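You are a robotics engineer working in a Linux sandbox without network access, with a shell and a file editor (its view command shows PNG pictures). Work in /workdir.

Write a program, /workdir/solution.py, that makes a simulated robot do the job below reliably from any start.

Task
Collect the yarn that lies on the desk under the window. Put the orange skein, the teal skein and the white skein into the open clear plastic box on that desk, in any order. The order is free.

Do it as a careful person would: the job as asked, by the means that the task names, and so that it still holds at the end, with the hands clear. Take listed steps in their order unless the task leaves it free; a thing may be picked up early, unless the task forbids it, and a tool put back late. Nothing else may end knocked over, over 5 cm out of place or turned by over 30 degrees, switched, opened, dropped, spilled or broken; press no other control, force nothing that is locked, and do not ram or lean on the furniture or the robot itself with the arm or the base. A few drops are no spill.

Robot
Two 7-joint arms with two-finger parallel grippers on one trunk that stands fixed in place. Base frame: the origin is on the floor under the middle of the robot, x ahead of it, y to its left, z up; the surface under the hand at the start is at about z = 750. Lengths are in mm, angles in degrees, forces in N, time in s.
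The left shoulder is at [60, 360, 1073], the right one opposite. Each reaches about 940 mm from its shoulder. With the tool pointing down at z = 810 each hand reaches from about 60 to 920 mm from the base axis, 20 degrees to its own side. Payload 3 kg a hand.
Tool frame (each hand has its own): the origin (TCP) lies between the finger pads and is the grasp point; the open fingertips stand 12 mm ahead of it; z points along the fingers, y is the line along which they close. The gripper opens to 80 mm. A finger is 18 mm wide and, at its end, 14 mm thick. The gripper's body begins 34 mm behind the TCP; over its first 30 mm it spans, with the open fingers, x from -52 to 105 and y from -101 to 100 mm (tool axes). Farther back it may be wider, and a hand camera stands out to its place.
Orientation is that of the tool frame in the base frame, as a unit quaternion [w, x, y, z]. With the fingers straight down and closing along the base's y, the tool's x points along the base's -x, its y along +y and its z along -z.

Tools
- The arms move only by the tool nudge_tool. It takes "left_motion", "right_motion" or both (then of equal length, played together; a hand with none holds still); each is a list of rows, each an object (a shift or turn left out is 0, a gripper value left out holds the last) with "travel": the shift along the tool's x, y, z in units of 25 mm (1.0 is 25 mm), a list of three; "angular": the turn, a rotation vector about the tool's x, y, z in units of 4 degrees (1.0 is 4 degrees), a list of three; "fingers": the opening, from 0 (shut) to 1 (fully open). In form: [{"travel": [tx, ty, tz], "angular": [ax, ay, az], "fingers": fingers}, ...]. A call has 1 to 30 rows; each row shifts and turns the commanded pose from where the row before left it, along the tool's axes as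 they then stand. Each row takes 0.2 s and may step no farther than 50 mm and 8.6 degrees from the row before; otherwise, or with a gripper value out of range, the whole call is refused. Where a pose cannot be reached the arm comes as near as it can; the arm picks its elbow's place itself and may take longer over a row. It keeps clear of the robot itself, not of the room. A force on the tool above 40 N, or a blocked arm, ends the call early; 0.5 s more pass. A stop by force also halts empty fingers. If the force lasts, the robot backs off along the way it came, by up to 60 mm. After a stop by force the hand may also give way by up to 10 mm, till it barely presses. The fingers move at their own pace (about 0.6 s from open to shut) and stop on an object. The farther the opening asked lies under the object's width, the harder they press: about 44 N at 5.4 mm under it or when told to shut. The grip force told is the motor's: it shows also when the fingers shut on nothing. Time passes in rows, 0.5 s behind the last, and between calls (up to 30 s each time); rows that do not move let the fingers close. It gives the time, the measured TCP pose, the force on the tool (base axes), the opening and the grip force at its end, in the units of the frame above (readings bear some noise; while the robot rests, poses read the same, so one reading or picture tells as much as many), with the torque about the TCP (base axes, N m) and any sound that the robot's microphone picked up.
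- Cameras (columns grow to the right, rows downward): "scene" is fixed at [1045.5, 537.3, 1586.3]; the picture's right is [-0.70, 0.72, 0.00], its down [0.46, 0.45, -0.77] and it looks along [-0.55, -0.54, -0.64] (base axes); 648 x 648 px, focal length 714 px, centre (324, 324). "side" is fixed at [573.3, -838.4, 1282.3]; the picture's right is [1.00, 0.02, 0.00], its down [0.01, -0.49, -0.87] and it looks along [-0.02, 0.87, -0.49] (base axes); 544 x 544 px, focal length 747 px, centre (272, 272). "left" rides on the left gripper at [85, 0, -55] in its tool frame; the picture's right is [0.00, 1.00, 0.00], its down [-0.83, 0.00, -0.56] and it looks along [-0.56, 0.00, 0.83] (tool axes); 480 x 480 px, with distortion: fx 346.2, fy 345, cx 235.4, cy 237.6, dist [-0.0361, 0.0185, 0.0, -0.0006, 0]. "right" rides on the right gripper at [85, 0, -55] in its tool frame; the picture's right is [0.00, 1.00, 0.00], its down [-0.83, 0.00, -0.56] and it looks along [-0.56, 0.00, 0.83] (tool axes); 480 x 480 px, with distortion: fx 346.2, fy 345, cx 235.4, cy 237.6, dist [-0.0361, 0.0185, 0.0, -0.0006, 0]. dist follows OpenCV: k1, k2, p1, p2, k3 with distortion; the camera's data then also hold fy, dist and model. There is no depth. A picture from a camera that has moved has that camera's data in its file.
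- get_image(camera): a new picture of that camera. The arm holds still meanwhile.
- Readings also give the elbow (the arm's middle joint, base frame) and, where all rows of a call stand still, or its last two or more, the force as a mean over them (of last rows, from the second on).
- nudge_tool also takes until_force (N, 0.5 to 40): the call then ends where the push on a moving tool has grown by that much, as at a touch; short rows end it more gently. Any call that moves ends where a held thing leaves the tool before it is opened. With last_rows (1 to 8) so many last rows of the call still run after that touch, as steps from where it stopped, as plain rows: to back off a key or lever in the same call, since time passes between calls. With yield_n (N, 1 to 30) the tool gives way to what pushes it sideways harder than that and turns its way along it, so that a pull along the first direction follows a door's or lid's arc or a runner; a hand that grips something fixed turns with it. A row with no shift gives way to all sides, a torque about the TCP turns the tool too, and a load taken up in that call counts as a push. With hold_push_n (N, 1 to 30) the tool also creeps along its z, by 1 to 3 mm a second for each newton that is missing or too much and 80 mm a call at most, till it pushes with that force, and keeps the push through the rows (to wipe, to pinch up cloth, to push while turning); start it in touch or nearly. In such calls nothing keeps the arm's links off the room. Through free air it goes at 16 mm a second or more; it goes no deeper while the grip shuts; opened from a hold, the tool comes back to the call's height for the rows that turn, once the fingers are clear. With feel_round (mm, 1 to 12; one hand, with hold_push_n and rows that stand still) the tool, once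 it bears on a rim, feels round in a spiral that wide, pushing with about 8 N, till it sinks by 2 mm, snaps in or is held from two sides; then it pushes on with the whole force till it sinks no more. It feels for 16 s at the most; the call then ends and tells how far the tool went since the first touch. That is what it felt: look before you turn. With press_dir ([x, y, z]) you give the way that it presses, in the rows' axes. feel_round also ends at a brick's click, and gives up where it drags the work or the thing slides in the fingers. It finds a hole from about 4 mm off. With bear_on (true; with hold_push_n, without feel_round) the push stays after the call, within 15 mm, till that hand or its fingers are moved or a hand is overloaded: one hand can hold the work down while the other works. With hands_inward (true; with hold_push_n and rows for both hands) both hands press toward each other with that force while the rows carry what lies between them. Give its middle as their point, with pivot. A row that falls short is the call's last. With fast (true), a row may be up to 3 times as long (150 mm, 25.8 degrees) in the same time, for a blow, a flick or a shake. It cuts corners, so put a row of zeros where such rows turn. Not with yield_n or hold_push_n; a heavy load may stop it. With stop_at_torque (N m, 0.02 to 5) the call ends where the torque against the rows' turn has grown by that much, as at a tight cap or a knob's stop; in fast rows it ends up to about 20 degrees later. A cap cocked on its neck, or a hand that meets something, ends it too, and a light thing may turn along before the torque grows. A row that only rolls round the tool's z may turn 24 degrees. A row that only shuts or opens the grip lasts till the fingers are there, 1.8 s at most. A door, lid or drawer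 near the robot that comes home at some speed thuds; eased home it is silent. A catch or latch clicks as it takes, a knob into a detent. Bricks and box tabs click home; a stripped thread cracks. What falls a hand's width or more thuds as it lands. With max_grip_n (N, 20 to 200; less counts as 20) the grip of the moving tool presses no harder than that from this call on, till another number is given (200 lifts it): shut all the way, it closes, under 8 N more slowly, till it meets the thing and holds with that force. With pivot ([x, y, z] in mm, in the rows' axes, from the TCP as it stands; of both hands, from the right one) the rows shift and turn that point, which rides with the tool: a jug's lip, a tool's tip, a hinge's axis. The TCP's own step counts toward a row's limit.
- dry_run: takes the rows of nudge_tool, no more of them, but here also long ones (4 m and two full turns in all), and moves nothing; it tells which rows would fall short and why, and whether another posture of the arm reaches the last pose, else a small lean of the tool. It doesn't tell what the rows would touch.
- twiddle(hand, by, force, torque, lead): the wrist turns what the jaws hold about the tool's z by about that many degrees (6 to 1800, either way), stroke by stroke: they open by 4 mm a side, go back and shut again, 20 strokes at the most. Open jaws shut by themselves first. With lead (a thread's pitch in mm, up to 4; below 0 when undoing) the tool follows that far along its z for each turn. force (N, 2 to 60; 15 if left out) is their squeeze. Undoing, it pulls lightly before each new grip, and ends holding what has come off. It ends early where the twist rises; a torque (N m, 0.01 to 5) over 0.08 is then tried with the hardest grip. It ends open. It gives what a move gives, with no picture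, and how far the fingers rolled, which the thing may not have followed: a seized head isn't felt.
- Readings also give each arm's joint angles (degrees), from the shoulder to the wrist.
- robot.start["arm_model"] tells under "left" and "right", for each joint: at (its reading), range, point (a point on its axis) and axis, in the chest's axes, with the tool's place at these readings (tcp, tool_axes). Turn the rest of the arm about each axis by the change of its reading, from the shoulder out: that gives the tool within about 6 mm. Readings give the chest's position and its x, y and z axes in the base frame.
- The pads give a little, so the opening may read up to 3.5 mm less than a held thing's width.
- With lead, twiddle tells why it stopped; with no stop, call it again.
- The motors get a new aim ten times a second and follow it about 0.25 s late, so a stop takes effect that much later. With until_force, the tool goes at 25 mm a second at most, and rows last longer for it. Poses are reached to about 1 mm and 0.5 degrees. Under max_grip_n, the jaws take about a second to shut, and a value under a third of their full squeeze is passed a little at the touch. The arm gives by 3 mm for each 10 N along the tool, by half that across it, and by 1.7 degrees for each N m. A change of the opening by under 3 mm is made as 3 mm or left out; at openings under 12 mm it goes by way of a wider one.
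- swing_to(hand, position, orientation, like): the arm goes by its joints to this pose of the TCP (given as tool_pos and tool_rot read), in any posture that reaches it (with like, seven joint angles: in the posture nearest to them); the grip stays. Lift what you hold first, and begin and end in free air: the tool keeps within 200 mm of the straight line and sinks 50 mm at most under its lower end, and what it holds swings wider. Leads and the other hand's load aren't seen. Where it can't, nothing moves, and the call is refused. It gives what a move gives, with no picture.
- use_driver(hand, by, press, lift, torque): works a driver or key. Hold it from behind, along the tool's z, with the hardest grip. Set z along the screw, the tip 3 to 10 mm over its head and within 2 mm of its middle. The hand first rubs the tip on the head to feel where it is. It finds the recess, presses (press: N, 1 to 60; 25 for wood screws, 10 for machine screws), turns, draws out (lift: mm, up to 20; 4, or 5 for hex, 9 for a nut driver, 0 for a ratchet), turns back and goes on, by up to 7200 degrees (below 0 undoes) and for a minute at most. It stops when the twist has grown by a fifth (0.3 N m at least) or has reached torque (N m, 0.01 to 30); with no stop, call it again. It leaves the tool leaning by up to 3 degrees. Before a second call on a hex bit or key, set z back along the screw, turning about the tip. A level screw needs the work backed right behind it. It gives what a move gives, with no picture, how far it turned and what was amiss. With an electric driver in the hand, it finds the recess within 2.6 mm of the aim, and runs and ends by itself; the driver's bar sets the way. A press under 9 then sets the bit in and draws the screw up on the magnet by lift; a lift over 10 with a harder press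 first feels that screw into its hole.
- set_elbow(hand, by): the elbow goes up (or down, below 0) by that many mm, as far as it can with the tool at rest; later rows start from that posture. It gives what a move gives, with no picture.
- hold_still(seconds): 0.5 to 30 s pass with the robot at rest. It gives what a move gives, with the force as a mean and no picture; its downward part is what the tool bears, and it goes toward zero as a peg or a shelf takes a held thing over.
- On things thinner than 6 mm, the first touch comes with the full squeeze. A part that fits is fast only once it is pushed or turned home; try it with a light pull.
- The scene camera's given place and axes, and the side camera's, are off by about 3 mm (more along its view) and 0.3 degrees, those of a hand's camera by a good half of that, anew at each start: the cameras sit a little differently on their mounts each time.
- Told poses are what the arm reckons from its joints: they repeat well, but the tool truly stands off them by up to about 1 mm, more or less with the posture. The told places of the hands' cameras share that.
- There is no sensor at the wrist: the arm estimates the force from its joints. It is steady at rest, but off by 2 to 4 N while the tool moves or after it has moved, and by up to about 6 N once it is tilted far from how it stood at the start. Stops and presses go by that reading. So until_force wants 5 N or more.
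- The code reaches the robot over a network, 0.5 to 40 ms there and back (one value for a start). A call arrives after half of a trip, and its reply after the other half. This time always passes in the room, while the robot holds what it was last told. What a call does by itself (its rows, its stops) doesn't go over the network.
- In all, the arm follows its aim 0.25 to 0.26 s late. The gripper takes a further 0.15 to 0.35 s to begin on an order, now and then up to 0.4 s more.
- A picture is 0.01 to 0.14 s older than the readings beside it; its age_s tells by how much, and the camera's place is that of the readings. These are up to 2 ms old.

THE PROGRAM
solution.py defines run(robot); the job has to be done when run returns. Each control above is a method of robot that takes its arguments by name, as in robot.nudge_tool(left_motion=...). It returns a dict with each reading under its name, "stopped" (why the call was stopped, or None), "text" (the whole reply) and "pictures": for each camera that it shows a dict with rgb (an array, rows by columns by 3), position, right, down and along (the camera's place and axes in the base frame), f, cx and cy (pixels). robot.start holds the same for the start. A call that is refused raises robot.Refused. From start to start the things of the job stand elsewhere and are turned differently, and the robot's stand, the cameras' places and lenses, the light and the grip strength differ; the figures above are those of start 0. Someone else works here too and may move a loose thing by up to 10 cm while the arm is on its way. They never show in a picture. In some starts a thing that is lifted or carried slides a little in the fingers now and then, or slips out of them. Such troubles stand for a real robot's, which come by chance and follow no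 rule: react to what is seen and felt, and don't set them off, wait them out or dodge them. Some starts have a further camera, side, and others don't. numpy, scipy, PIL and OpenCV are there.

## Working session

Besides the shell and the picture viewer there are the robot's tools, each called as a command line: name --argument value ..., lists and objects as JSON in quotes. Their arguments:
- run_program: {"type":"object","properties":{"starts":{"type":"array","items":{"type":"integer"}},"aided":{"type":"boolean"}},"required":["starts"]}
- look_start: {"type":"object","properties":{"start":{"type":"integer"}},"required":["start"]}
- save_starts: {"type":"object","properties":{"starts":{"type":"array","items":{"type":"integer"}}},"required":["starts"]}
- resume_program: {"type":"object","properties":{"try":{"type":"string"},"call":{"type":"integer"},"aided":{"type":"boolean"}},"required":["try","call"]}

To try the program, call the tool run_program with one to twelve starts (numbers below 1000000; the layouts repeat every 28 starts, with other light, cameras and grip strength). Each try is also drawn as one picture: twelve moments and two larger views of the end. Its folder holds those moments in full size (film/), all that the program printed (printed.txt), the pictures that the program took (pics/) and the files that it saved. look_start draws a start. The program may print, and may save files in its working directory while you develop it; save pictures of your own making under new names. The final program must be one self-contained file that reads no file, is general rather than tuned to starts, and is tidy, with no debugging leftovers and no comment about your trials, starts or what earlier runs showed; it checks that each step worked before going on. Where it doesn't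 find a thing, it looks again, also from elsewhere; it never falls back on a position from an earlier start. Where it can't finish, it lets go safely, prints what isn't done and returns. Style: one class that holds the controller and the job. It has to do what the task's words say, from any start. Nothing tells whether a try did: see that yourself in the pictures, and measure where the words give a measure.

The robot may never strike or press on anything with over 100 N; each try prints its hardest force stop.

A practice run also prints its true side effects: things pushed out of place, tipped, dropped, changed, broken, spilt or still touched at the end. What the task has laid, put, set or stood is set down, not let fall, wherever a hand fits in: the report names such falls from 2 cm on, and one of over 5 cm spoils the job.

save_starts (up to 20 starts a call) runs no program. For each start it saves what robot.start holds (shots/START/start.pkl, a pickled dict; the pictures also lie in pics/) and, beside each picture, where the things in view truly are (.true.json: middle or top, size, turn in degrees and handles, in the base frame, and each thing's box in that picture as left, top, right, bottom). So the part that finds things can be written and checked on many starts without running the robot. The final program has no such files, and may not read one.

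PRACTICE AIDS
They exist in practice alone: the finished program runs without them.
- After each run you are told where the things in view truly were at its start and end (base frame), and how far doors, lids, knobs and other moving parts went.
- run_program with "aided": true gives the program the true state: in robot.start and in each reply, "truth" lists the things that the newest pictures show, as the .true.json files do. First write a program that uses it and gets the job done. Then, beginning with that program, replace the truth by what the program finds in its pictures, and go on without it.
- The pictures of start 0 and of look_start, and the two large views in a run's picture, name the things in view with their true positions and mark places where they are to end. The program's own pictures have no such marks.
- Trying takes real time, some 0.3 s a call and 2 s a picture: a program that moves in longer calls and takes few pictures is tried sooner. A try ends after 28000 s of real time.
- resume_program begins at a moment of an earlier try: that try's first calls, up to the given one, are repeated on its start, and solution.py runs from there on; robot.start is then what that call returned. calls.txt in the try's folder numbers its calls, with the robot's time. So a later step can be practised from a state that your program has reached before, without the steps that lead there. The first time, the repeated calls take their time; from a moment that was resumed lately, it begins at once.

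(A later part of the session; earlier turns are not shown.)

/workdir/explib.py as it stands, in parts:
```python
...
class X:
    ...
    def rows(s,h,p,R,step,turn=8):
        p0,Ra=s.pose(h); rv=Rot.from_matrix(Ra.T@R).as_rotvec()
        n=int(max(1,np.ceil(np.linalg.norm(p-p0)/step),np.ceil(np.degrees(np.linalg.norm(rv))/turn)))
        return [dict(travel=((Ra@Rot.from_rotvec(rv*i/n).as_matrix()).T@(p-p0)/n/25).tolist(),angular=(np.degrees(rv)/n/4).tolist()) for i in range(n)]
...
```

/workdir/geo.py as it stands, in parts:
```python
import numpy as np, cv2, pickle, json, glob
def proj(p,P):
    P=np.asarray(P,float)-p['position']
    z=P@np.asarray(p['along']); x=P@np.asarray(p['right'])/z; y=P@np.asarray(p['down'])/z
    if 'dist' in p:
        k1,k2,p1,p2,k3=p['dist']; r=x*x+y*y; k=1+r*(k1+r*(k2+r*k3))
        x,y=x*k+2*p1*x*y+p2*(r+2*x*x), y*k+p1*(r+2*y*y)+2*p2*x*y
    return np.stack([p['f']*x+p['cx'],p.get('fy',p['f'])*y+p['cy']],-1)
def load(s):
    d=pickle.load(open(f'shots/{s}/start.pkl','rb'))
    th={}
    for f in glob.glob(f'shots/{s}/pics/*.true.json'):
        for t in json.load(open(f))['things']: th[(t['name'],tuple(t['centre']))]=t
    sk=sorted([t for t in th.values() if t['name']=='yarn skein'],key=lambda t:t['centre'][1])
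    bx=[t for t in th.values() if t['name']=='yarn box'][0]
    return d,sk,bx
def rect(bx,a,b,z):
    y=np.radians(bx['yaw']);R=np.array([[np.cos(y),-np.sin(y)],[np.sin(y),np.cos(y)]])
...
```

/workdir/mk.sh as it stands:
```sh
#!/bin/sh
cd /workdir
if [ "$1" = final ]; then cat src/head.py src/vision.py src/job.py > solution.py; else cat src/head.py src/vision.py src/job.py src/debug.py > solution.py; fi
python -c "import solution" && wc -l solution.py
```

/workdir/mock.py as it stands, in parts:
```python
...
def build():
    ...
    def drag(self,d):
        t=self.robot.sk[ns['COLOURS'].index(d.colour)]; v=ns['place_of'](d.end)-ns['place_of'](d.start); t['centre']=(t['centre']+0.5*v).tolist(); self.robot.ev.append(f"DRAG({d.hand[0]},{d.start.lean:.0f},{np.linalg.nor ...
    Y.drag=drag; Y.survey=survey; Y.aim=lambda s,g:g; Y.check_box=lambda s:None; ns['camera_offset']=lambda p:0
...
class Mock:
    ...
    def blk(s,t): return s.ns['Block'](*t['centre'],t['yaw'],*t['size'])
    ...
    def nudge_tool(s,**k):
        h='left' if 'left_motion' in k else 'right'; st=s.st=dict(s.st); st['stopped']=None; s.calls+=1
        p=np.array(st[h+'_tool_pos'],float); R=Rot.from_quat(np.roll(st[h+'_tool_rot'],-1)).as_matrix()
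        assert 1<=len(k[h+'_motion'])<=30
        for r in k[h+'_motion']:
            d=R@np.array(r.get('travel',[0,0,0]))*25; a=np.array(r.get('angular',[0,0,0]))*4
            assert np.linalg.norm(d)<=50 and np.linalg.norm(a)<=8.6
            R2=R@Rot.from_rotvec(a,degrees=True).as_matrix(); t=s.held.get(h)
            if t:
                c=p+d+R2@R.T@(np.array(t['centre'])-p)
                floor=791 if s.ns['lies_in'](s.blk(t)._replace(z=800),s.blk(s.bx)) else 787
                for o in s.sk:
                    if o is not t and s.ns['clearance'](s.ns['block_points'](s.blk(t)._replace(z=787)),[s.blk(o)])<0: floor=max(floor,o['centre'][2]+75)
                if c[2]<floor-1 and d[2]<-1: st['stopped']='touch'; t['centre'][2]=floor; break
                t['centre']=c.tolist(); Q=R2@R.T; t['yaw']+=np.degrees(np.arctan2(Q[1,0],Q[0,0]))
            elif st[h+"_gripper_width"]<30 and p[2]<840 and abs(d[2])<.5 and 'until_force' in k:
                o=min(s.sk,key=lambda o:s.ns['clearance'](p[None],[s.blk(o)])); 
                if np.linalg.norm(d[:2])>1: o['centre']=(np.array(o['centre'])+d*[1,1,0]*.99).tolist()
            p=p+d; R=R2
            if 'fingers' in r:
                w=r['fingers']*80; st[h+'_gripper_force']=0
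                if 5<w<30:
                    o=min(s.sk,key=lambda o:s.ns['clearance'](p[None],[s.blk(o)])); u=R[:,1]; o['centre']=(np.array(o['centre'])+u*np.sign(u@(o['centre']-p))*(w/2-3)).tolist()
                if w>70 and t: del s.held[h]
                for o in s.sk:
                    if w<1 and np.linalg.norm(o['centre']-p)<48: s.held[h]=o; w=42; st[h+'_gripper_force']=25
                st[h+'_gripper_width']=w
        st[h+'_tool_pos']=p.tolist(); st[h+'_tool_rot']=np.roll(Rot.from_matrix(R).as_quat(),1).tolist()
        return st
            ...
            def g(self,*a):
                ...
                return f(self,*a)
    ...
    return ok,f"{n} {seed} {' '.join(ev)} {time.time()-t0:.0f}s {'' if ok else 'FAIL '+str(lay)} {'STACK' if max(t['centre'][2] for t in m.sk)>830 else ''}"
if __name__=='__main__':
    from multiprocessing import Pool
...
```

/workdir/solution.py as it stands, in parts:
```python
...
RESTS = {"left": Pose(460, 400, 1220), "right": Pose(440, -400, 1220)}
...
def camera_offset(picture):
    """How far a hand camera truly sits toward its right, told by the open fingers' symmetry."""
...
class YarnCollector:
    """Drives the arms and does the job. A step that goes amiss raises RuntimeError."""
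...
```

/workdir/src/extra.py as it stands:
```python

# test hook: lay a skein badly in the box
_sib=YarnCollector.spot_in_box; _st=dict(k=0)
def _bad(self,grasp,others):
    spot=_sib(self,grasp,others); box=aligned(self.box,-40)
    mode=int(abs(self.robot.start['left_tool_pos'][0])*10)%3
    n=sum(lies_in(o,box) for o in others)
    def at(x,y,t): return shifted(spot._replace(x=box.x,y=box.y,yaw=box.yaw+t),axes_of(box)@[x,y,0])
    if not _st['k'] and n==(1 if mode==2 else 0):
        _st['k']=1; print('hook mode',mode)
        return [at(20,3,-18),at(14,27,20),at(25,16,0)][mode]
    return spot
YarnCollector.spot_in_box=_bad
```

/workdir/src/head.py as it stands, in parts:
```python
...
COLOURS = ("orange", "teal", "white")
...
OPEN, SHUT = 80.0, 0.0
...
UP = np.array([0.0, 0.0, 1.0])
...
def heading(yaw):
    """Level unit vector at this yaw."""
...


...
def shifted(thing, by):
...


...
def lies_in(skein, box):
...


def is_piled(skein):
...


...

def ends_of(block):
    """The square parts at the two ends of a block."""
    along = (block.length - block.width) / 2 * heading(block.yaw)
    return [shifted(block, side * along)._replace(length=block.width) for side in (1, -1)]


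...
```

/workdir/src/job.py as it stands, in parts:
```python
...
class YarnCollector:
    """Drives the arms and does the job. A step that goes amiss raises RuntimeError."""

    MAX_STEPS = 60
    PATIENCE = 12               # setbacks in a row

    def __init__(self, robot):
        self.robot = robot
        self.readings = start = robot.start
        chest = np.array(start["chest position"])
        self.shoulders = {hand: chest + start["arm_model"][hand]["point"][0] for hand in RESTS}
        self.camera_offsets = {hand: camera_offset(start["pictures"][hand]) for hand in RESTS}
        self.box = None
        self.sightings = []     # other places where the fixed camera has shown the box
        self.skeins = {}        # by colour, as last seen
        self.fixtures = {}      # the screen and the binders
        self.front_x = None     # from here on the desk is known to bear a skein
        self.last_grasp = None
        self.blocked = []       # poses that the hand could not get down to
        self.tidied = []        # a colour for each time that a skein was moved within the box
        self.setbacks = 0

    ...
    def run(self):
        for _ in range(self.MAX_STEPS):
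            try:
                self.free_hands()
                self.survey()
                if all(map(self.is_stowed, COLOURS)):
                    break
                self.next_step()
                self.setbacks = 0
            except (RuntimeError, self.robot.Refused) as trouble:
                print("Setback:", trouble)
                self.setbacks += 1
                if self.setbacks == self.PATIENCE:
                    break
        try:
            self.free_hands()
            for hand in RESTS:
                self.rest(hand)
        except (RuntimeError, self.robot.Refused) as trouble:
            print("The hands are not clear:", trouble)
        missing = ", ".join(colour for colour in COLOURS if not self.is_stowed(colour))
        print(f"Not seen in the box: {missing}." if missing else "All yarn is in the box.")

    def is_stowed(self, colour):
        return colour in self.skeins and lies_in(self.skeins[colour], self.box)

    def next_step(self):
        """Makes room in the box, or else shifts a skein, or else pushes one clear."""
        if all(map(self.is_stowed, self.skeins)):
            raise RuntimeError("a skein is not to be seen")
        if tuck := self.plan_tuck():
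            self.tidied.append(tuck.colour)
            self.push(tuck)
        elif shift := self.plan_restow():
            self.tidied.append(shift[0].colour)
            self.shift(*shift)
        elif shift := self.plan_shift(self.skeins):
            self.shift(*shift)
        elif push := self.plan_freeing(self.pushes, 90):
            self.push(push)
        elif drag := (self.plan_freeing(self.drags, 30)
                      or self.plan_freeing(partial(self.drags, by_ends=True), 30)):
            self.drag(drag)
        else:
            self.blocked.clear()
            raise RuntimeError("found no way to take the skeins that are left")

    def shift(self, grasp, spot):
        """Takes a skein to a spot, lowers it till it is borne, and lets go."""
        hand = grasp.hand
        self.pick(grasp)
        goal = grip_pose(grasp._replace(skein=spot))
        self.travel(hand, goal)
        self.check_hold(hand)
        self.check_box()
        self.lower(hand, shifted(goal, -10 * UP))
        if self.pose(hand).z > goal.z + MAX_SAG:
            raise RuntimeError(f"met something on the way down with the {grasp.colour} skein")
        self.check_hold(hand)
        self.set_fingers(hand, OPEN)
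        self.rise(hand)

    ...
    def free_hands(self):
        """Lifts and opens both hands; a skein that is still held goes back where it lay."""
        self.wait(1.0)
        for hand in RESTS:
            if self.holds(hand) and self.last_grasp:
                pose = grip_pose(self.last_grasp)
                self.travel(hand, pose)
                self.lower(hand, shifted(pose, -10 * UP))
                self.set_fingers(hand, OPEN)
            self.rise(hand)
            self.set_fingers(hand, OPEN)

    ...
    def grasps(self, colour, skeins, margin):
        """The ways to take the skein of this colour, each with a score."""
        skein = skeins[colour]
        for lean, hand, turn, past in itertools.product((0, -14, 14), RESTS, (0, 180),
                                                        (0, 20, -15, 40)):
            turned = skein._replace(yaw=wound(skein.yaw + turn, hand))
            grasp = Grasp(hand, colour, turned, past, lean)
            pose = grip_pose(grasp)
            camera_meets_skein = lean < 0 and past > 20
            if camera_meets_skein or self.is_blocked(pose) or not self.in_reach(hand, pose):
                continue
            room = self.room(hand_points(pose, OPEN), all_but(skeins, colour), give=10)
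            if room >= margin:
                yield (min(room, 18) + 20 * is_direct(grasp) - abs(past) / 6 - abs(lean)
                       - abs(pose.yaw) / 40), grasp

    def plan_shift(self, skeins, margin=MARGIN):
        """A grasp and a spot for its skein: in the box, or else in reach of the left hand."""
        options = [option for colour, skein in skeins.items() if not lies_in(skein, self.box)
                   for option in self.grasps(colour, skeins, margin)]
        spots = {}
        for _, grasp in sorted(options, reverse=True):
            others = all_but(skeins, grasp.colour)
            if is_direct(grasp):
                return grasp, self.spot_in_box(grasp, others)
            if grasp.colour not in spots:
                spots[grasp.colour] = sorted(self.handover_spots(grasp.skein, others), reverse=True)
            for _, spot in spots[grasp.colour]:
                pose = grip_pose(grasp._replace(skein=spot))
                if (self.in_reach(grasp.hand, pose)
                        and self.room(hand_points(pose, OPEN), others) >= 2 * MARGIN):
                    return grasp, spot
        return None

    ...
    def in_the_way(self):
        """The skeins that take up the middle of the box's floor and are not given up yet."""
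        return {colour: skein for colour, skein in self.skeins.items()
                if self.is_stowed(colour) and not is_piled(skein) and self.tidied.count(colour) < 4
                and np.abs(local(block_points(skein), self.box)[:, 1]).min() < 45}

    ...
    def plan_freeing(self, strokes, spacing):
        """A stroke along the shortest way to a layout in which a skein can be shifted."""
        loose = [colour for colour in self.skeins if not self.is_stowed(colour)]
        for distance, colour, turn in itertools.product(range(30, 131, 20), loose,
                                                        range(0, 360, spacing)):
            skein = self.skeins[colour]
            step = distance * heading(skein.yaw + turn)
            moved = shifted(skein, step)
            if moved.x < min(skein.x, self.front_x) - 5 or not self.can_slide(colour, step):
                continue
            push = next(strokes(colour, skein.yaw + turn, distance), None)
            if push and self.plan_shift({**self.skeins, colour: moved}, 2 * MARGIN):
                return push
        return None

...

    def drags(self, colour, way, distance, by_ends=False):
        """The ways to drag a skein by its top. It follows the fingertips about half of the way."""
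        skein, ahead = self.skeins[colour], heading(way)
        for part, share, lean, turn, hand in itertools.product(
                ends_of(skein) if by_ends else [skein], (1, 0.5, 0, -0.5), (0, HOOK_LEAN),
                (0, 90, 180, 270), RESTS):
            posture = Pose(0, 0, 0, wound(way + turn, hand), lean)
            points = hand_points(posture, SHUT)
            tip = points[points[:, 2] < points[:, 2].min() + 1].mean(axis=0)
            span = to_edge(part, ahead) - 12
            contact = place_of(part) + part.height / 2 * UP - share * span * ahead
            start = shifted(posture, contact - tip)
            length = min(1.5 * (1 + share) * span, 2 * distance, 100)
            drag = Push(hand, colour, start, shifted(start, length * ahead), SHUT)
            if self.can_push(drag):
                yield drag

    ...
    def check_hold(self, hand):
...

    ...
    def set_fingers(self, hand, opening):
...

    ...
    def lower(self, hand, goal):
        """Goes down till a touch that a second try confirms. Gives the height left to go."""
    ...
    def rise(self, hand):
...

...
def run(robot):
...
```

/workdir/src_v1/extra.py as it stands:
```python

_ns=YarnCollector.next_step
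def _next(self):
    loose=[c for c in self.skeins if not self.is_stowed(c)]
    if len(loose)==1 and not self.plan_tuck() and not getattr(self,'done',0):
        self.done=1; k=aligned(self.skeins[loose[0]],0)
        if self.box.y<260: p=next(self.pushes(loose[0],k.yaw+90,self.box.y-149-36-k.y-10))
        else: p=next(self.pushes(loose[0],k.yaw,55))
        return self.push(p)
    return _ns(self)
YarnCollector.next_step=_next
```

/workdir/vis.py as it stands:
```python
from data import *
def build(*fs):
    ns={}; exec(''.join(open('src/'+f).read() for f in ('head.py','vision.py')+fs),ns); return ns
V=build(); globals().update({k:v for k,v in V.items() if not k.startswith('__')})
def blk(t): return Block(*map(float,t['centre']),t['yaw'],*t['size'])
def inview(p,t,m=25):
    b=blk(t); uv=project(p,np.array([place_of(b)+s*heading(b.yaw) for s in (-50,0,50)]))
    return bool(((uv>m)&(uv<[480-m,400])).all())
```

run_program --starts '[8,23,1]'

```text
start 8: the program ran to its end; ended at 270 s after 132 calls; force stops 0; side effects: yarn skein was dropped, not set down; yarn skein was let fall 23 cm into its place; picture: runs/025_start8/film.png
truly, at the start (base frame, mm): yarn skein middle [661.0, -160.0, 787.0], turned -172.0 degrees; yarn box middle [670.0, 340.0, 830.0], turned 0.0 degrees; yarn skein middle [602.0, 55.0, 787.0], turned -4.0 degrees; yarn skein middle [635.0, -47.0, 787.0], turned 8.0 degrees; webcam shutter middle [913.0, 127.0, 1173.0], slid to 0.0 (shut 0.0, open 22.0)
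truly, at the end (base frame, mm): yarn skein middle [685.0, 376.0, 866.0], turned -180.0 degrees; yarn box middle [670.0, 340.0, 830.0], turned 0.0 degrees; yarn skein middle [655.0, 253.0, 790.0], turned 1.0 degrees; yarn skein middle [686.0, 378.0, 791.0], turned 0.0 degrees
truly, parts that move: webcam shutter slides from 0 (shut) to 22 (open) mm: 0 at the start, 0 to 0 on the way, 0 at the end; sale computer power button slides from 0 (shut) to 2 (open) mm: -0 at the start, -0 to -0 on the way, -0 at the end; calculator plus key slides from 0 (shut) to 2 (open) mm: -0 at the start, -0 to -0 on the way, -0 at the end; calculator minus key slides from 0 (shut) to 2 (open) mm: -0 at the start, -0 to -0 on the way, -0 at the end; calculator times key slides from 0 (shut) to 2 (open) mm: -0 at the start, -0 to -0 on the way, -0 at the end; calculator equals key slides from 0 (shut) to 2 (open) mm: -0 at the start, -0 to -0 on the way, -0 at the end; calculator slash key slides from 0 (shut) to 2 (open) mm: -0 at the start, -0 to -0 on the way, -0 at the end; calculator three key slides from 0 (shut) to 2 (open) mm: -0 at the start, -0 to -0 on the way, -0 at the end
hook mode 0
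Setback: the skein slipped from the left hand
All yarn is in the box.

start 23: the program ran to its end; ended at 378 s after 181 calls; force stops 0; side effects: none; picture: runs/025_start23/film.png
truly, at the start (base frame, mm): yarn skein middle [640.0, -205.0, 787.0], turned 180.0 degrees; yarn box middle [637.0, 433.0, 830.0], turned 175.0 degrees; yarn skein middle [603.0, 127.0, 787.0], turned -172.0 degrees; yarn skein middle [652.0, -47.0, 787.0], turned -24.0 degrees; webcam shutter middle [913.0, 127.0, 1173.0], slid to 0.0 (shut 0.0, open 22.0)
truly, at the end (base frame, mm): yarn skein middle [639.0, 435.0, 791.0], turned -5.0 degrees; yarn box middle [637.0, 433.0, 830.0], turned 175.0 degrees; yarn skein middle [663.0, 537.0, 791.0], turned 174.0 degrees; yarn skein middle [647.0, 326.0, 791.0], turned -5.0 degrees
truly, parts that move: webcam shutter slides from 0 (shut) to 22 (open) mm: 0 at the start, 0 to 0 on the way, 0 at the end; sale computer power button slides from 0 (shut) to 2 (open) mm: -0 at the start, -0 to -0 on the way, -0 at the end; calculator plus key slides from 0 (shut) to 2 (open) mm: -0 at the start, -0 to -0 on the way, -0 at the end; calculator minus key slides from 0 (shut) to 2 (open) mm: -0 at the start, -0 to -0 on the way, -0 at the end; calculator equals key slides from 0 (shut) to 2 (open) mm: -0 at the start, -0 to -0 on the way, -0 at the end; calculator times key slides from 0 (shut) to 2 (open) mm: -0 at the start, -0 to -0 on the way, -0 at the end; calculator three key slides from 0 (shut) to 2 (open) mm: -0 at the start, -0 to -0 on the way, -0 at the end; calculator slash key slides from 0 (shut) to 2 (open) mm: -0 at the start, -0 to -0 on the way, -0 at the end
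hook mode 1
Setback: the orange skein is not where it was
All yarn is in the box.

start 1: the program ran to its end; ended at 418 s after 201 calls; force stops 0; side effects: none; picture: runs/025_start1/film.png
truly, at the start (base frame, mm): yarn skein middle [591.0, -209.0, 787.0], turned 177.0 degrees; yarn box middle [642.0, 297.0, 830.0], turned 168.0 degrees; yarn skein middle [708.0, 43.0, 787.0], turned 31.0 degrees; yarn skein middle [632.0, -107.0, 787.0], turned 170.0 degrees; memo pad middle [762.0, -477.0, 818.0], turned -95.0 degrees; tablet case middle [761.0, -479.0, 810.0], turned -97.0 degrees; pocket folder middle [761.0, -484.0, 797.0], turned -96.0 degrees; sale computer power button middle [875.0, -139.0, 839.0], slid to -0.0 (shut 0.0, open 2.0); day planner middle [767.0, -478.0, 781.0], turned -99.0 degrees; pocket folder middle [765.0, -484.0, 768.0], turned -98.0 degrees; order book middle [765.0, -482.0, 757.0], turned -96.0 degrees
truly, at the end (base frame, mm): yarn skein middle [680.0, 411.0, 791.0], turned 169.0 degrees; yarn box middle [645.0, 307.0, 830.0], turned 169.0 degrees; yarn skein middle [633.0, 315.0, 791.0], turned 169.0 degrees; yarn skein middle [590.0, 215.0, 791.0], turned 164.0 degrees
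truly, parts that move: sale computer power button slides from 0 (shut) to 2 (open) mm: -0 at the start, -0 to -0 on the way, -0 at the end; calculator clear key slides from 0 (shut) to 2 (open) mm: -0 at the start, -0 to -0 on the way, -0 at the end; calculator minus key slides from 0 (shut) to 2 (open) mm: -0 at the start, -0 to -0 on the way, -0 at the end; calculator slash key slides from 0 (shut) to 2 (open) mm: -0 at the start, -0 to -0 on the way, -0 at the end; calculator plus key slides from 0 (shut) to 2 (open) mm: -0 at the start, -0 to -0 on the way, -0 at the end; calculator equals key slides from 0 (shut) to 2 (open) mm: -0 at the start, -0 to -0 on the way, -0 at the end; calculator zero key slides from 0 (shut) to 2 (open) mm: -0 at the start, -0 to -0 on the way, -0 at the end; calculator three key slides from 0 (shut) to 2 (open) mm: -0 at the start, -0 to -0 on the way, -0 at the end
hook mode 2
All yarn is in the box.
```

```bash
cd /workdir && for n in 8 23 1; do echo == $n; grep -E '^>> (shift|push|drag|survey)|left the' runs/025_start$n/log.txt | sed -e 's/ fix .*//' | cut -c1-170; done; echo; grep -B12 -A2 'left the tool' runs/025_start8/log.txt | cut -c1-160
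```

```text
== 8
>> survey box B(669.0,341.3,830,-0.1) {teal:B(632.5,-48.2,788,8.3), orange:B(600.0,54.0,788,-4.5), white:B(659.0,-158.5,788,7.5)}
>> shift ((left,orange,B(600.0,54.0,788,-4.5),0,0),B(689.0,344.3,792,-18.1))
29 t=51.5 shift/travel/move left [651, 223, 1066] F=[2, 3, 0] w=30.6/0.0 stopped in row 7 (left hand): the held thing left the tool; the commanded pose is now the measure
>> survey box B(669.0,341.7,830,0.0) {teal:B(632.5,-48.5,788,7.7), orange:B(653.3,254.5,792,0.7), white:B(658.7,-158.5,788,8.0)}
>> shift ((left,teal,B(632.5,-48.5,788,7.7),0,0),B(683.0,376.7,792,0.0))
>> survey box B(669.7,341.4,830,0.0) {teal:B(682.3,378.5,792,-0.3), orange:B(653.2,254.3,792,1.1), white:B(658.7,-161.3,788,7.0)}
>> shift ((left,white,B(658.7,-161.3,788,7.0),0,0),B(683.7,376.4,866,0.0))
>> survey box B(669.4,341.7,830,0.0) {teal:B(682.3,378.5,792,-0.3), orange:B(657.0,255.5,792,0.5), white:B(686.7,377.0,866,0.3)}
== 23
>> survey box B(636.3,434.3,830,174.9) {teal:B(652.0,-48.0,788,156.0), orange:B(600.7,128.0,788,8.0), white:B(639.8,-205.8,788,-0.3)}
>> shift ((left,orange,B(600.7,128.0,788,8.0),0,0),B(652.6,459.9,792,14.9))
>> survey box B(636.0,434.0,830,175.1) {teal:B(651.2,-48.0,788,155.7), white:B(639.2,-203.5,788,0.2), orange:B(697.2,123.7,788,6.7)}
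>> shift ((left,orange,B(697.2,123.7,788,6.7),0,0),B(652.9,467.7,792,-4.9))
>> survey box B(636.0,434.3,830,174.8) {orange:B(653.5,468.3,792,-5.2), teal:B(651.5,-48.3,788,156.0), white:B(639.2,-203.5,788,0.2)}
>> push ((left,orange,(647.4,401.6,802.0,-5.2,0.0),(653.3,465.9,802.0,-5.2,0.0),22))
>> survey box B(636.0,434.6,830,174.9) {orange:B(660.5,538.0,792,-5.5), teal:B(651.8,-48.0,788,156.0), white:B(639.8,-205.7,788,0.0)}
>> shift ((left,teal,B(651.8,-48.0,788,-24.0),0,0),B(646.8,398.5,792,-5.1))
>> survey box B(636.0,434.0,830,175.0) {teal:B(649.0,398.5,792,-5.3), orange:B(660.5,538.0,792,-5.5), white:B(639.5,-203.5,788,0.3)}
>> push ((left,teal,(654.7,465.3,802.0,-5.0,0.0),(649.0,399.7,802.0,-5.0,0.0),22))
>> survey box B(636.0,434.3,830,175.0) {orange:B(660.5,538.2,792,-5.5), teal:B(645.3,327.7,792,-5.0), white:B(639.5,-203.0,788,0.5)}
>> shift ((left,white,B(639.5,-203.0,788,-179.5),20,0),B(637.0,434.2,792,-5.0))
>> survey box B(636.3,434.6,830,174.9) {teal:B(645.0,327.7,792,-5.1), orange:B(660.5,538.3,792,-5.5), white:B(636.3,435.0,792,-5.0)}
== 1
>> survey box B(642.0,298.3,830,168.6) {teal:B(633.0,-106.0,788,170.8), white:B(592.0,-208.7,788,-2.2), orange:B(708.0,45.3,788,30.3)}
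>> shift ((left,white,B(592.0,-208.7,788,-2.2),0,0),B(662.7,329.8,792,-11.4))
>> survey box B(642.0,297.7,830,168.8) {teal:B(632.7,-106.0,788,170.8), orange:B(708.0,44.5,788,30.2), white:B(661.5,328.5,792,168.8)}
>> push ((left,white,(648.4,262.8,802.0,-11.2,0.0),(661.3,327.5,802.0,-11.2,0.0),22))
>> survey box B(642.0,298.0,830,168.7) {teal:B(633.0,-106.0,788,170.8), orange:B(707.7,45.0,788,30.0), white:B(675.2,398.2,792,169.5)}
>> shift ((left,teal,B(633.0,-106.0,788,-9.2),0,0),B(669.7,308.8,792,-11.3))
>> survey box B(644.3,307.0,830,168.7) {teal:B(671.0,311.3,792,169.0), orange:B(708.0,44.5,788,29.7), white:B(679.2,409.0,792,169.0)}
>> shift ((left,teal,B(671.0,311.3,792,-11.0),0,0),B(651.1,269.9,792,-11.3))
>> survey box B(644.6,307.6,830,168.9) {teal:B(651.3,269.5,792,168.7), orange:B(708.2,44.5,788,30.0), white:B(677.5,408.3,792,168.5)}
>> push ((left,teal,(664.1,335.3,802.0,-11.1,0.0),(651.8,272.6,802.0,-11.1,0.0),22))
>> survey box B(644.0,307.4,830,168.8) {teal:B(589.5,216.0,792,163.8), orange:B(707.7,44.8,788,30.5), white:B(677.5,408.5,792,169.5)}
>> shift ((left,orange,B(707.7,44.8,788,-149.5),40,0),B(633.2,314.6,792,-11.2))
>> survey box B(644.3,307.6,830,168.9) {orange:B(630.2,313.5,792,169.5), teal:B(589.7,216.2,792,164.0), white:B(677.5,409.0,792,169.5)}

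17 pic left shift/pick/aim/look cpu=7.3
>> aim (left,orange,B(600.5,56.0,788,-4.0),0,0)
18 t=26.2 shift/pick/travel/move left [600, 56, 1000] F=[2, 0, 0] w=79.9/0.0 
19 t=32.7 shift/pick/lower/move left [600, 56, 895] F=[3, 2, 0] w=79.9/0.2 
20 t=34.3 shift/pick/lower/move left [600, 56, 878] F=[2, 2, 2] w=79.9/0.1 
22 pic left shift/pick/aim/look cpu=7.4
>> aim (left,orange,B(600.5,55.7,788,-3.8),0,0)
23 t=36.2 shift/pick/move left [601, 56, 878] F=[1, 2, -1] w=79.9/0.1 
24 t=41.5 shift/pick/lower/move left [601, 56, 794] F=[2, 2, 0] w=79.9/0.0 
25 t=43.5 shift/pick/set_fingers left [601, 56, 794] F=[0, 3, 2] w=41.5/29.4 
27 t=48.1 shift/pick/rise/move left [601, 56, 909] F=[2, 1, 0] w=41.1/29.9 
28 t=49.9 shift/pick/rise/move left [601, 56, 1064] F=[1, 2, -2] w=40.8/29.3 
29 t=51.5 shift/travel/move left [651, 223, 1066] F=[2, 3, 0] w=30.6/0.0 stopped in row 7 (left hand): the held thing left the tool; the commanded pose is now t
32 t=56.7 free_hands/set_fingers left [651, 223, 1066] F=[2, 0, 0] w=79.9/0.1 
33 t=58.4 survey/look_from/travel/move right [455, -256, 1220] F=[-2, 0, -1] w=79.9/0.0 
```

```bash
cd /workdir && cat > sl.py <<'EOF'
"""when did slip-outs happen: time since the grip / since the lift began, and where"""
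import sys,re,glob
for f in sorted(glob.glob('runs/*/log.txt')):
    k=0; rows=[]
    for l in open(f):
        m=re.match(r'(\d+) t=(\S+) (\S+) (\w+) (\[.*?\]) F=\[.*?\] w=(\S+)/(\S+) ?(.*)',l)
        if not m: continue
        t=float(m[2]); w,g=float(m[6]),float(m[7])
        if m[3].endswith('pick/set_fingers') or m[3].endswith('grip/set_fingers') or (m[3].endswith('set_fingers') and 30<w<70 and g>4): k+=1; t0=t; rows=[(0,m[5],w,g)]
        elif rows: rows.append((round(t-t0,1),m[5],w,g))
        if 'left the tool' in m[8] and rows: print(f[5:-8],'grip',k,' '.join(f'{a}:{b.replace(" ","")}w{c:.0f}/{d:.0f}' for a,b,c,d in rows[:1]+rows[-3:]))
EOF
python sl.py
```

```text
023_start46 grip 1 0:[741,-134,802]w40/39 0:[741,-134,802]w40/39
024_start119 grip 3 0:[679,-200,794]w43/40 0:[679,-200,794]w43/40
024_start127 grip 4 0:[668,-128,795]w43/24 3.7:[668,-128,908]w43/22 6.6:[660,-122,1065]w43/24 8.5:[669,54,1066]w0/11
024_start128 grip 3 0:[635,-67,794]w44/37 0:[635,-67,794]w44/37
024_start128 grip 5 0:[637,-167,794]w39/38 0:[637,-167,794]w39/38
024_start131 grip 1 0:[682,-109,795]w39/40 0:[682,-109,795]w39/40 3.5:[682,-109,898]w0/33
025_start8 grip 1 0:[601,56,794]w42/29 4.6:[601,56,909]w41/30 6.4:[601,56,1064]w41/29 8.0:[651,223,1066]w31/0
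```

```bash
cd /workdir && python - <<'EOF'
def sub(path, old, new):
    s=open(path).read(); assert s.count(old)==1,(path,old,s.count(old)); open(path,'w').write(s.replace(old,new))
V,J,H='src/vision.py','src/job.py','src/head.py'
sub(J,'''    PATIENCE = 12               # setbacks in a row
''','''    MAX_RETAKES = 8             # steps spent on skeins that fell into the box
    PATIENCE = 12               # setbacks in a row
''')
sub(J,'''        self.blocked = []  ''','''        self.lifted = set()     # colours of the skeins that were taken and not set down since
        self.retakes = 0
        self.blocked = []  ''')
sub(J,'''                if all(map(self.is_stowed, COLOURS)):
                    break
''','''                self.retakes += bool(self.fallen())
                if len(self.skeins) == len(COLOURS) and not self.loose():
                    break
''')
sub(J,'''"All yarn is in the box.")
''','''"All yarn is in the box.")
        for colour in self.fallen():
            print(f"The {colour} skein fell into the box and could not be set down anew.")
''')
sub(J,'''    def next_step(self):
''','''    def fallen(self):
        """Colours of the skeins that slipped from the hand and landed in the box."""
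        return [colour for colour in self.lifted if self.is_stowed(colour)]

    def loose(self):
        """Colours of the skeins to shift next. One that fell into the box is set down anew."""
        if self.fallen() and self.retakes <= self.MAX_RETAKES:
            return self.fallen()
        return [colour for colour in self.skeins if not self.is_stowed(colour)]

    def next_step(self):
''')
sub(J,'''        if all(map(self.is_stowed, self.skeins)):
''','''        if not self.loose():
''')
sub(J,'by_ends=True','off_middle=True')
sub(J,'by_ends=False','off_middle=False')
sub(J,'ends_of(skein) if by_ends else [skein]','squares_of(skein) if off_middle else [skein]')
sub(J,'''        self.check_hold(hand)
        self.set_fingers(hand, OPEN)
        self.rise(hand)
''','''        self.let_go(grasp)
        self.rise(hand)

    def let_go(self, grasp):
        self.check_hold(grasp.hand)
        self.set_fingers(grasp.hand, OPEN)
        self.lifted.discard(grasp.colour)
''')
sub(J,'''        self.check_hold(hand)
        self.rise(hand)
        self.check_hold(hand)
''','''        self.check_hold(hand)
        self.lifted.add(colour)
        self.rise(hand)
        self.check_hold(hand)
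''')
sub(J,'''                self.lower(hand, shifted(pose, -10 * UP))
                self.set_fingers(hand, OPEN)
''','''                self.lower(hand, shifted(pose, -10 * UP))
                self.let_go(self.last_grasp)
''')
sub(J,'''        options = [option for colour, skein in skeins.items() if not lies_in(skein, self.box)
                   for option in self.grasps(colour, skeins, margin)]
''','''        options = [option for colour in self.loose()
                   for option in self.grasps(colour, skeins, margin)]
''')
sub(J,'''                if self.is_stowed(colour) and not is_piled(skein) and self.tidied.count(colour) < 4
''','''                if self.is_stowed(colour) and colour not in self.loose()
                and not is_piled(skein) and self.tidied.count(colour) < 4
''')
sub(J,'''        loose = [colour for colour in self.skeins if not self.is_stowed(colour)]
        for distance, colour, turn in itertools.product(range(30, 131, 20), loose,
''','''        for distance, colour, turn in itertools.product(range(30, 131, 20), self.loose(),
''')
sub(H,'''def ends_of(block):
    """The square parts at the two ends of a block."""
    along = (block.length - block.width) / 2 * heading(block.yaw)
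    return [shifted(block, side * along)._replace(length=block.width) for side in (1, -1)]
''','''def squares_of(block):
    """Square parts of a block, from near its middle to its two ends."""
    along = (block.length - block.width) / 6 * heading(block.yaw)
    return [shifted(block, count * along)._replace(length=block.width)
            for count in (1, -1, 2, -2, 3, -3)]
''')
EOF
./mk.sh; grep -n 'left_tool\|nudge' runs/025_start8/calls.txt | sed -n 1,3p | cut -c1-200; sed -n 28,34p runs/025_start8/calls.txt | cut -c1-120
```

```text
1129 solution.py
2:2 3.2 s nudge_tool
5:5 6.2 s nudge_tool
8:8 9.5 s nudge_tool
28 49.9 s nudge_tool
29 51.5 s nudge_tool
30 53.6 s hold_still
31 55.1 s hold_still
32 56.7 s nudge_tool
33 58.4 s nudge_tool
34 59.4 s hold_still
```

run_program --starts '[8]'

```text
start 8: the program ran to its end; ended at 512 s after 239 calls; force stops 0; side effects: none; picture: runs/026_start8/film.png
truly, at the start (base frame, mm): yarn skein middle [661.0, -160.0, 787.0], turned -172.0 degrees; yarn box middle [670.0, 340.0, 830.0], turned 0.0 degrees; yarn skein middle [602.0, 55.0, 787.0], turned -4.0 degrees; yarn skein middle [635.0, -47.0, 787.0], turned 8.0 degrees; webcam shutter middle [913.0, 127.0, 1173.0], slid to 0.0 (shut 0.0, open 22.0)
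truly, at the end (base frame, mm): yarn skein middle [685.0, 341.0, 791.0], turned 180.0 degrees; yarn box middle [670.0, 340.0, 830.0], turned 0.0 degrees; yarn skein middle [687.0, 447.0, 791.0], turned -1.0 degrees; yarn skein middle [688.0, 235.0, 791.0], turned 0.0 degrees
truly, parts that move: webcam shutter slides from 0 (shut) to 22 (open) mm: 0 at the start, 0 to 0 on the way, 0 at the end; sale computer power button slides from 0 (shut) to 2 (open) mm: -0 at the start, -0 to -0 on the way, -0 at the end; calculator plus key slides from 0 (shut) to 2 (open) mm: -0 at the start, -0 to -0 on the way, -0 at the end; calculator minus key slides from 0 (shut) to 2 (open) mm: -0 at the start, -0 to -0 on the way, -0 at the end; calculator times key slides from 0 (shut) to 2 (open) mm: -0 at the start, -0 to -0 on the way, -0 at the end; calculator equals key slides from 0 (shut) to 2 (open) mm: -0 at the start, -0 to -0 on the way, -0 at the end; calculator slash key slides from 0 (shut) to 2 (open) mm: -0 at the start, -0 to -0 on the way, -0 at the end; calculator three key slides from 0 (shut) to 2 (open) mm: -0 at the start, -0 to -0 on the way, -0 at the end
Setback: the white skein is not where it was
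Setback: the skein slipped from the left hand
All yarn is in the box.
```

```bash
cd /workdir && grep -E '^>> (shift|push|drag|survey)|left the' runs/026_start8/log.txt | sed -e 's/ fix .*//' | cut -c1-170; python sl.py | tail -2; grep -n 'def fallen\|def loose\|def let_go\|def squares_of' src/*.py
```

```text
>> survey box B(669.0,341.4,830,-0.1) {teal:B(632.0,-48.5,788,8.0), orange:B(600.0,54.0,788,-4.0), white:B(658.7,-158.5,788,7.2)}
>> shift ((left,orange,B(600.0,54.0,788,-4.0),0,0),B(683.1,376.4,792,-0.1))
>> survey box B(669.4,341.3,830,-0.1) {orange:B(684.0,376.3,792,0.0), teal:B(632.3,-48.5,788,7.7), white:B(659.0,-158.5,788,7.5)}
>> push ((left,orange,(683.9,309.3,802.0,-0.1,0.0),(684.0,374.3,802.0,-0.1,0.0),22))
>> survey box B(669.3,341.4,830,-0.1) {orange:B(685.3,448.0,792,-0.7), teal:B(632.2,-48.8,788,8.0), white:B(658.5,-158.2,788,7.8)}
>> shift ((left,white,B(658.5,-158.2,788,7.8),0,0),B(683.2,306.4,792,-0.1))
>> survey box B(669.0,341.7,830,0.1) {teal:B(632.5,-48.0,788,8.0), orange:B(685.5,448.5,792,-0.2), white:B(718.8,-220.5,788,8.0)}
>> shift ((left,teal,B(632.5,-48.0,788,8.0),0,0),B(683.1,306.7,792,0.1))
>> survey box B(669.0,341.4,830,0.0) {orange:B(685.3,448.3,792,-0.5), teal:B(684.5,306.7,792,0.2), white:B(718.5,-220.5,788,8.3)}
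>> push ((left,teal,(684.5,373.7,802.0,0.0,0.0),(684.5,308.4,802.0,0.0,0.0),22))
>> survey box B(669.3,341.3,830,0.0) {orange:B(685.5,448.8,792,-0.5), teal:B(685.8,236.7,792,0.0), white:B(718.5,-220.5,788,8.0)}
>> shift ((right,white,B(718.5,-220.5,788,8.0),0,0),B(655.0,-140.0,788,0.0))
>> survey box B(669.0,341.4,830,0.0) {orange:B(685.2,448.7,792,-0.5), teal:B(685.5,237.3,792,0.3), white:B(654.5,-140.0,788,0.2)}
>> shift ((left,white,B(654.5,-140.0,788,0.2),0,0),B(683.0,341.4,792,0.0))
191 t=406.5 shift/pick/rise/move left [651, -136, 1028] F=[3, 0, 0] w=0.0/25.0 stopped in row 5 (left hand): the held thing left the tool; the commanded pose is now the m
>> survey box B(669.0,341.7,830,0.0) {orange:B(685.5,449.0,792,0.0), teal:B(685.5,237.3,792,0.3), white:B(647.0,-137.5,788,1.0)}
>> shift ((left,white,B(647.0,-137.5,788,1.0),0,0),B(683.0,341.7,792,0.0))
>> survey box B(669.3,341.3,830,0.0) {orange:B(685.0,449.5,792,-1.5), teal:B(685.7,237.3,792,0.5), white:B(682.5,342.5,792,-0.3)}
025_start8 grip 1 0:[601,56,794]w42/29 4.6:[601,56,909]w41/30 6.4:[601,56,1064]w41/29 8.0:[651,223,1066]w31/0
026_start8 grip 4 0:[656,-140,795]w42/28 0:[656,-140,795]w42/28 3.5:[656,-140,909]w42/29 5.1:[651,-136,1028]w0/25
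src/head.py:223:def squares_of(block):
src/job.py:59:    def fallen(self):
src/job.py:63:    def loose(self):
src/job.py:104:    def let_go(self, grasp):
```

```bash
cd /workdir && python - <<'EOF'
from vis import *
d=pickle.load(open('shots/8/start.pkl','rb'))
sh={h:(np.array(d['chest position'])+d['arm_model'][h]['point'][0]).tolist() for h in RESTS}
off={h:float(camera_offset(d['pictures'][h])) for h in RESTS}
open('src/extra.py','w').write(f'''

# test hook: resume after a slip
_init=YarnCollector.__init__
def _resumed(self,robot):
    now=robot.start; G=globals(); co=G['camera_offset']; G['camera_offset']=lambda p:p
    robot.start={{'chest position':[0,0,0],'arm_model':{{h:{{'point':[p]}} for h,p in {sh}.items()}},'pictures':{off}}}
    _init(self,robot); self.readings=now; self.lifted={{'orange'}}
YarnCollector.__init__=_resumed
''')
EOF
./mk.sh && cat src/extra.py >> solution.py && python -c "import solution"
```

```text
1129 solution.py
```

resume_program --try "runs/025_start8" --call 31

```text
start 8: the program ran to its end; ended at 497 s after 202 calls; force stops 0; side effects: none; picture: runs/027_start8/film.png
truly, at the start (base frame, mm): yarn skein middle [661.0, -160.0, 787.0], turned -172.0 degrees; yarn box middle [670.0, 340.0, 830.0], turned 0.0 degrees; yarn skein middle [602.0, 55.0, 787.0], turned -4.0 degrees; yarn skein middle [635.0, -47.0, 787.0], turned 8.0 degrees; webcam shutter middle [913.0, 127.0, 1173.0], slid to 0.0 (shut 0.0, open 22.0)
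truly, at the end (base frame, mm): yarn skein middle [686.0, 342.0, 791.0], turned 180.0 degrees; yarn box middle [670.0, 341.0, 830.0], turned 0.0 degrees; yarn skein middle [687.0, 449.0, 790.0], turned -180.0 degrees; yarn skein middle [686.0, 236.0, 791.0], turned 0.0 degrees
truly, parts that move: webcam shutter slides from 0 (shut) to 22 (open) mm: 0 at the start, 0 to 0 on the way, 0 at the end; sale computer power button slides from 0 (shut) to 2 (open) mm: -0 at the start, -0 to -0 on the way, -0 at the end; calculator plus key slides from 0 (shut) to 2 (open) mm: -0 at the start, -0 to -0 on the way, -0 at the end; calculator minus key slides from 0 (shut) to 2 (open) mm: -0 at the start, -0 to -0 on the way, -0 at the end; calculator times key slides from 0 (shut) to 2 (open) mm: -0 at the start, -0 to -0 on the way, -0 at the end; calculator equals key slides from 0 (shut) to 2 (open) mm: -0 at the start, -0 to -0 on the way, -0 at the end; calculator slash key slides from 0 (shut) to 2 (open) mm: -0 at the start, -0 to -0 on the way, -0 at the end; calculator three key slides from 0 (shut) to 2 (open) mm: -0 at the start, -0 to -0 on the way, -0 at the end
All yarn is in the box.
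```

```bash
cd /workdir && grep -E '^>> (shift|push|drag|survey)|left the' runs/027_start8/log.txt | sed -e 's/ fix .*//' | cut -c1-170 | head -9; grep -E 'drag/|push/' runs/027_start8/log.txt | head -12 | cut -c1-150
```

```text
>> survey box B(669.3,341.7,830,-0.1) {teal:B(632.5,-48.3,788,7.7), orange:B(653.3,254.8,792,0.7), white:B(659.0,-158.5,788,7.7)}
>> drag ((left,orange,(668.3,230.5,844.0,90.7,35.0),(667.4,302.5,844.0,90.7,35.0),0.0))
>> survey box B(669.3,341.7,830,0.0) {teal:B(632.5,-48.0,788,8.0), orange:B(653.7,297.0,792,4.3), white:B(659.0,-158.8,788,7.7)}
>> push ((left,orange,(672.1,252.5,835.0,94.3,35.0),(669.6,285.4,835.0,94.3,35.0),0.0))
>> survey box B(669.3,341.4,830,0.0) {teal:B(632.2,-48.2,788,8.3), orange:B(651.5,322.2,792,5.7), white:B(659.0,-158.5,788,7.8)}
>> shift ((left,orange,B(651.5,322.2,792,-174.3),0,0),B(683.3,376.4,792,0.0))
>> survey box B(669.0,341.4,830,0.0) {teal:B(632.5,-48.5,788,8.0), orange:B(682.7,377.0,792,0.2), white:B(659.0,-158.5,788,7.2)}
>> push ((left,orange,(682.7,310.0,802.0,0.0,0.0),(682.7,374.4,802.0,0.0,0.0),22))
>> survey box B(669.3,342.3,830,0.0) {teal:B(632.8,-48.3,788,7.7), orange:B(684.0,450.3,792,-0.5), white:B(659.0,-158.2,788,8.0)}
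15 t=84.0 drag/approach/rest/travel/move right [440, -400, 1220] F=[-2, 0, -1] w=79.9/0.0 
16 t=87.3 drag/approach/travel/move left [668, 231, 999] F=[2, 5, 1] w=79.9/0.1 
17 t=88.9 drag/set_fingers left [668, 231, 999] F=[1, 5, -2] w=0.0/25.1 
18 pic scene drag/check_box cpu=12.4
19 t=96.0 drag/lower/move left [668, 232, 896] F=[2, 5, -1] w=0.0/25.0 
20 t=100.4 drag/lower/move left [669, 234, 840] F=[4, 7, 0] w=0.0/24.8 stopped in row 18 (left hand): the force on the tool changed by as much as was 
22 t=105.7 drag/rise/move left [666, 302, 907] F=[3, 5, -3] w=0.0/25.1 
23 t=106.4 drag/rise/move left [666, 301, 911] F=[4, 5, -4] w=0.0/25.0 
24 t=107.8 drag/rise/move left [666, 302, 1000] F=[3, 5, -3] w=0.0/24.9 
36 t=128.9 push/approach/rest/travel/move right [440, -401, 1221] F=[0, 0, -1] w=79.9/0.0 
37 t=132.4 push/approach/travel/move left [670, 277, 1000] F=[4, 6, 0] w=79.9/0.1 
38 t=134.2 push/set_fingers left [670, 277, 1000] F=[3, 6, 1] w=0.0/25.1 
```

View /workdir/runs/027_start8/film.png

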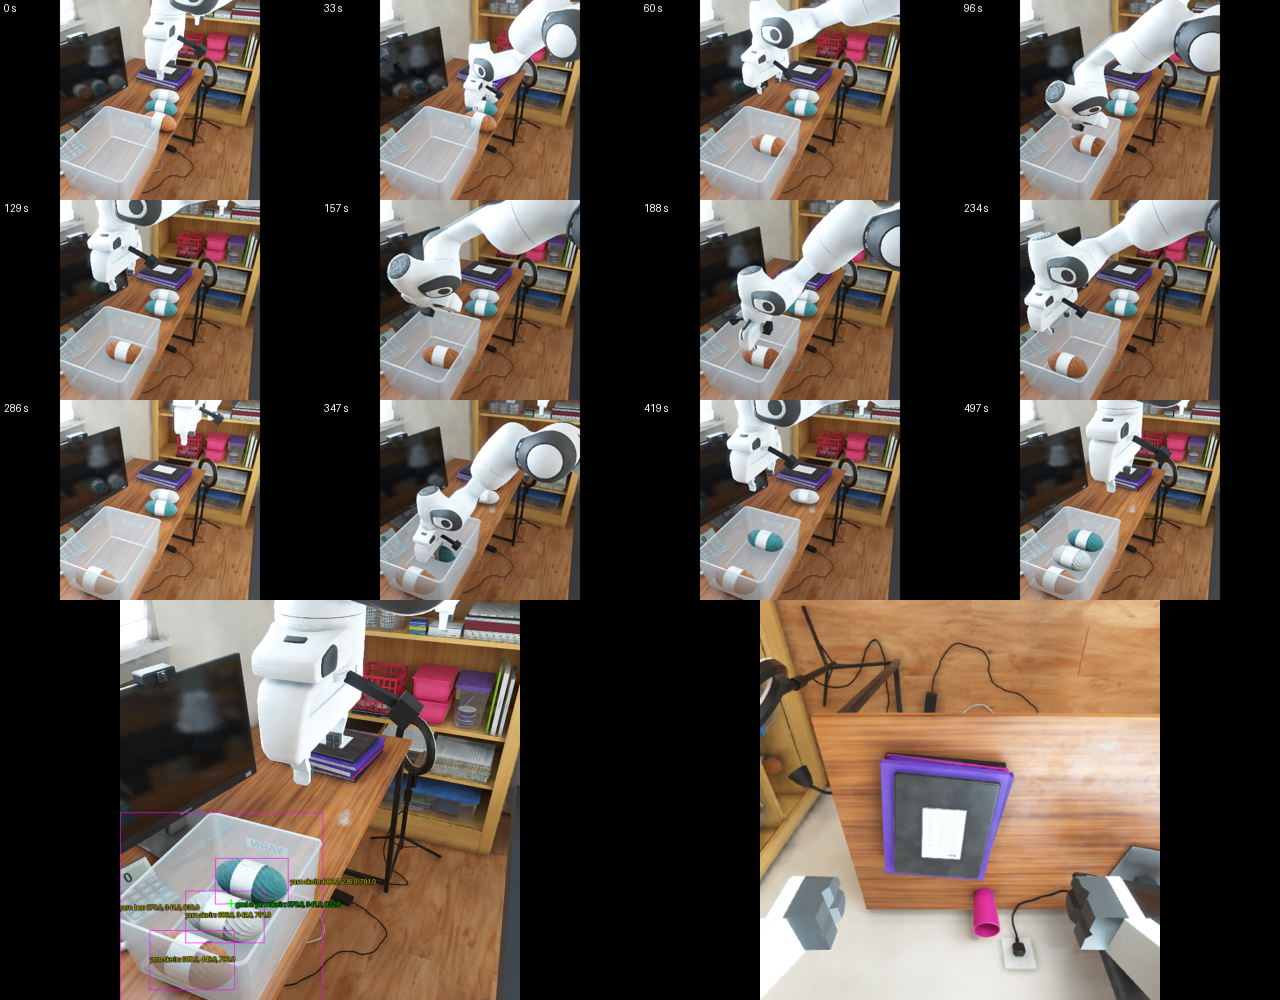

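```bash
cd /workdir && cat > mock3.py <<'EOF'
"""a skein falls somewhere into the box"""
from mock import *
def one3(n,seed):
    ns=build(); m=Mock(n,ns); Y=ns['YarnCollector']; ev=m.ev; Y.PATIENCE=2; rng=np.random.default_rng(seed); st=dict(k=0,at=1+seed%3)
    push,shift=Y.push,Y.shift
    def P(self,p):
        ev.append('.' if p.opening else 'PUSH%d'%p.start.lean); t=m.sk[ns['COLOURS'].index(p.colour)]
        if not p.opening: t['centre']=list(t['centre']+0.9*(ns['place_of'](p.end)-ns['place_of'](p.start))); return
        l=ns['local'](np.array(t['centre']),self.box); l[1]=np.copysign(103,l[1]); t['centre']=list(ns['place_of'](self.box)+ns['axes_of'](self.box)@l); t['yaw']=self.box.yaw
    def S(self,g,s):
        if ns['is_direct'](g) and not self.is_stowed(g.colour):
            st['k']+=1
            if st['k']==st['at']:
                t=m.sk[ns['COLOURS'].index(g.colour)]; box=ns['aligned'](self.box,-40)
                while 1:
                    b=ns['shifted'](s._replace(x=box.x,y=box.y,yaw=box.yaw+rng.normal(0,35)),ns['axes_of'](box)@[rng.uniform(-80,80),rng.uniform(-110,40),0])
                    if (abs(ns['local'](ns['block_points'](b),self.box)[:,:2])<[119,144]).all() and ns['clearance'](ns['block_points'](b),[m.blk(o) for o in m.sk if o is not t])>1: break
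                t['centre']=list(b[:3]); t['yaw']=b.yaw; ev.append('!%s/%d'%(ns['local'](ns['place_of'](b),box)[:2].round().astype(int),ns['wrap'](b.yaw-box.yaw,180))); self.lifted.add(g.colour); return
        ev.append(('RE' if self.is_stowed(g.colour) else g.hand[0].upper())+g.colour[0]+('^' if s.z>830 else '')+('' if ns['lies_in'](s,self.box) else 'desk')); shift(self,g,s)
    Y.push=P; Y.shift=S; o=io.StringIO(); t0=time.time()
    with contextlib.redirect_stdout(o): Y(m).run()
    v=o.getvalue()
    return f"{n} {seed} {' '.join(ev)} {time.time()-t0:.0f}s {'' if 'All' in v and 'fell' not in v else 'FAIL'}"
if __name__=='__main__':
    from multiprocessing import Pool
    R=Pool(2).starmap(one3,[([1,7,8,16,23][s%5],s) for s in range(int(sys.argv[1]))])
    print(len(R),'drag',sum('DRAG' in r for r in R),'stack',sum('^' in r for r in R),'fail',sum('FAIL' in r for r in R))
    for r in R:
        if 'FAIL' in r or '^' in r or r.count('DRAG')>2: print(r)
EOF
export OMP_NUM_THREADS=1; time timeout 560 python mock3.py 75
```

```text
75 drag 19 stack 0 fail 7
7 1 Lw . ![-30 -47]/-45 DRAG(l,0,18) DRAG(l,0,18) DRAG(l,0,22) REt . Rodesk Lo 3s 
7 11 Lw . Lt . Rodesk ![  0 -20]/1 6s FAIL
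1 20 Lo . Lt . ![ 10 -15]/-9 3s FAIL
8 32 Lw . Lt . ![-30 -13]/5 3s FAIL
16 38 Lw . Rtdesk Lt . Rodesk ![17 -9]/0 8s FAIL
7 51 ![-31 -72]/-20 DRAG(l,0,18) DRAG(l,35,22) DRAG(l,0,22) DRAG(l,0,18) REw . Lt . Rodesk Lo 11s 
16 53 Lw . Rtdesk Lt . Rodesk ![-28  15]/-10 7s FAIL
1 65 Lo . Lt . ![ 8 11]/1 4s FAIL
16 68 Lw . Rtdesk Lt . Rodesk ![  4 -18]/1 10s FAIL
real	1m43.960s
user	3m18.521s
sys	0m1.597s
```

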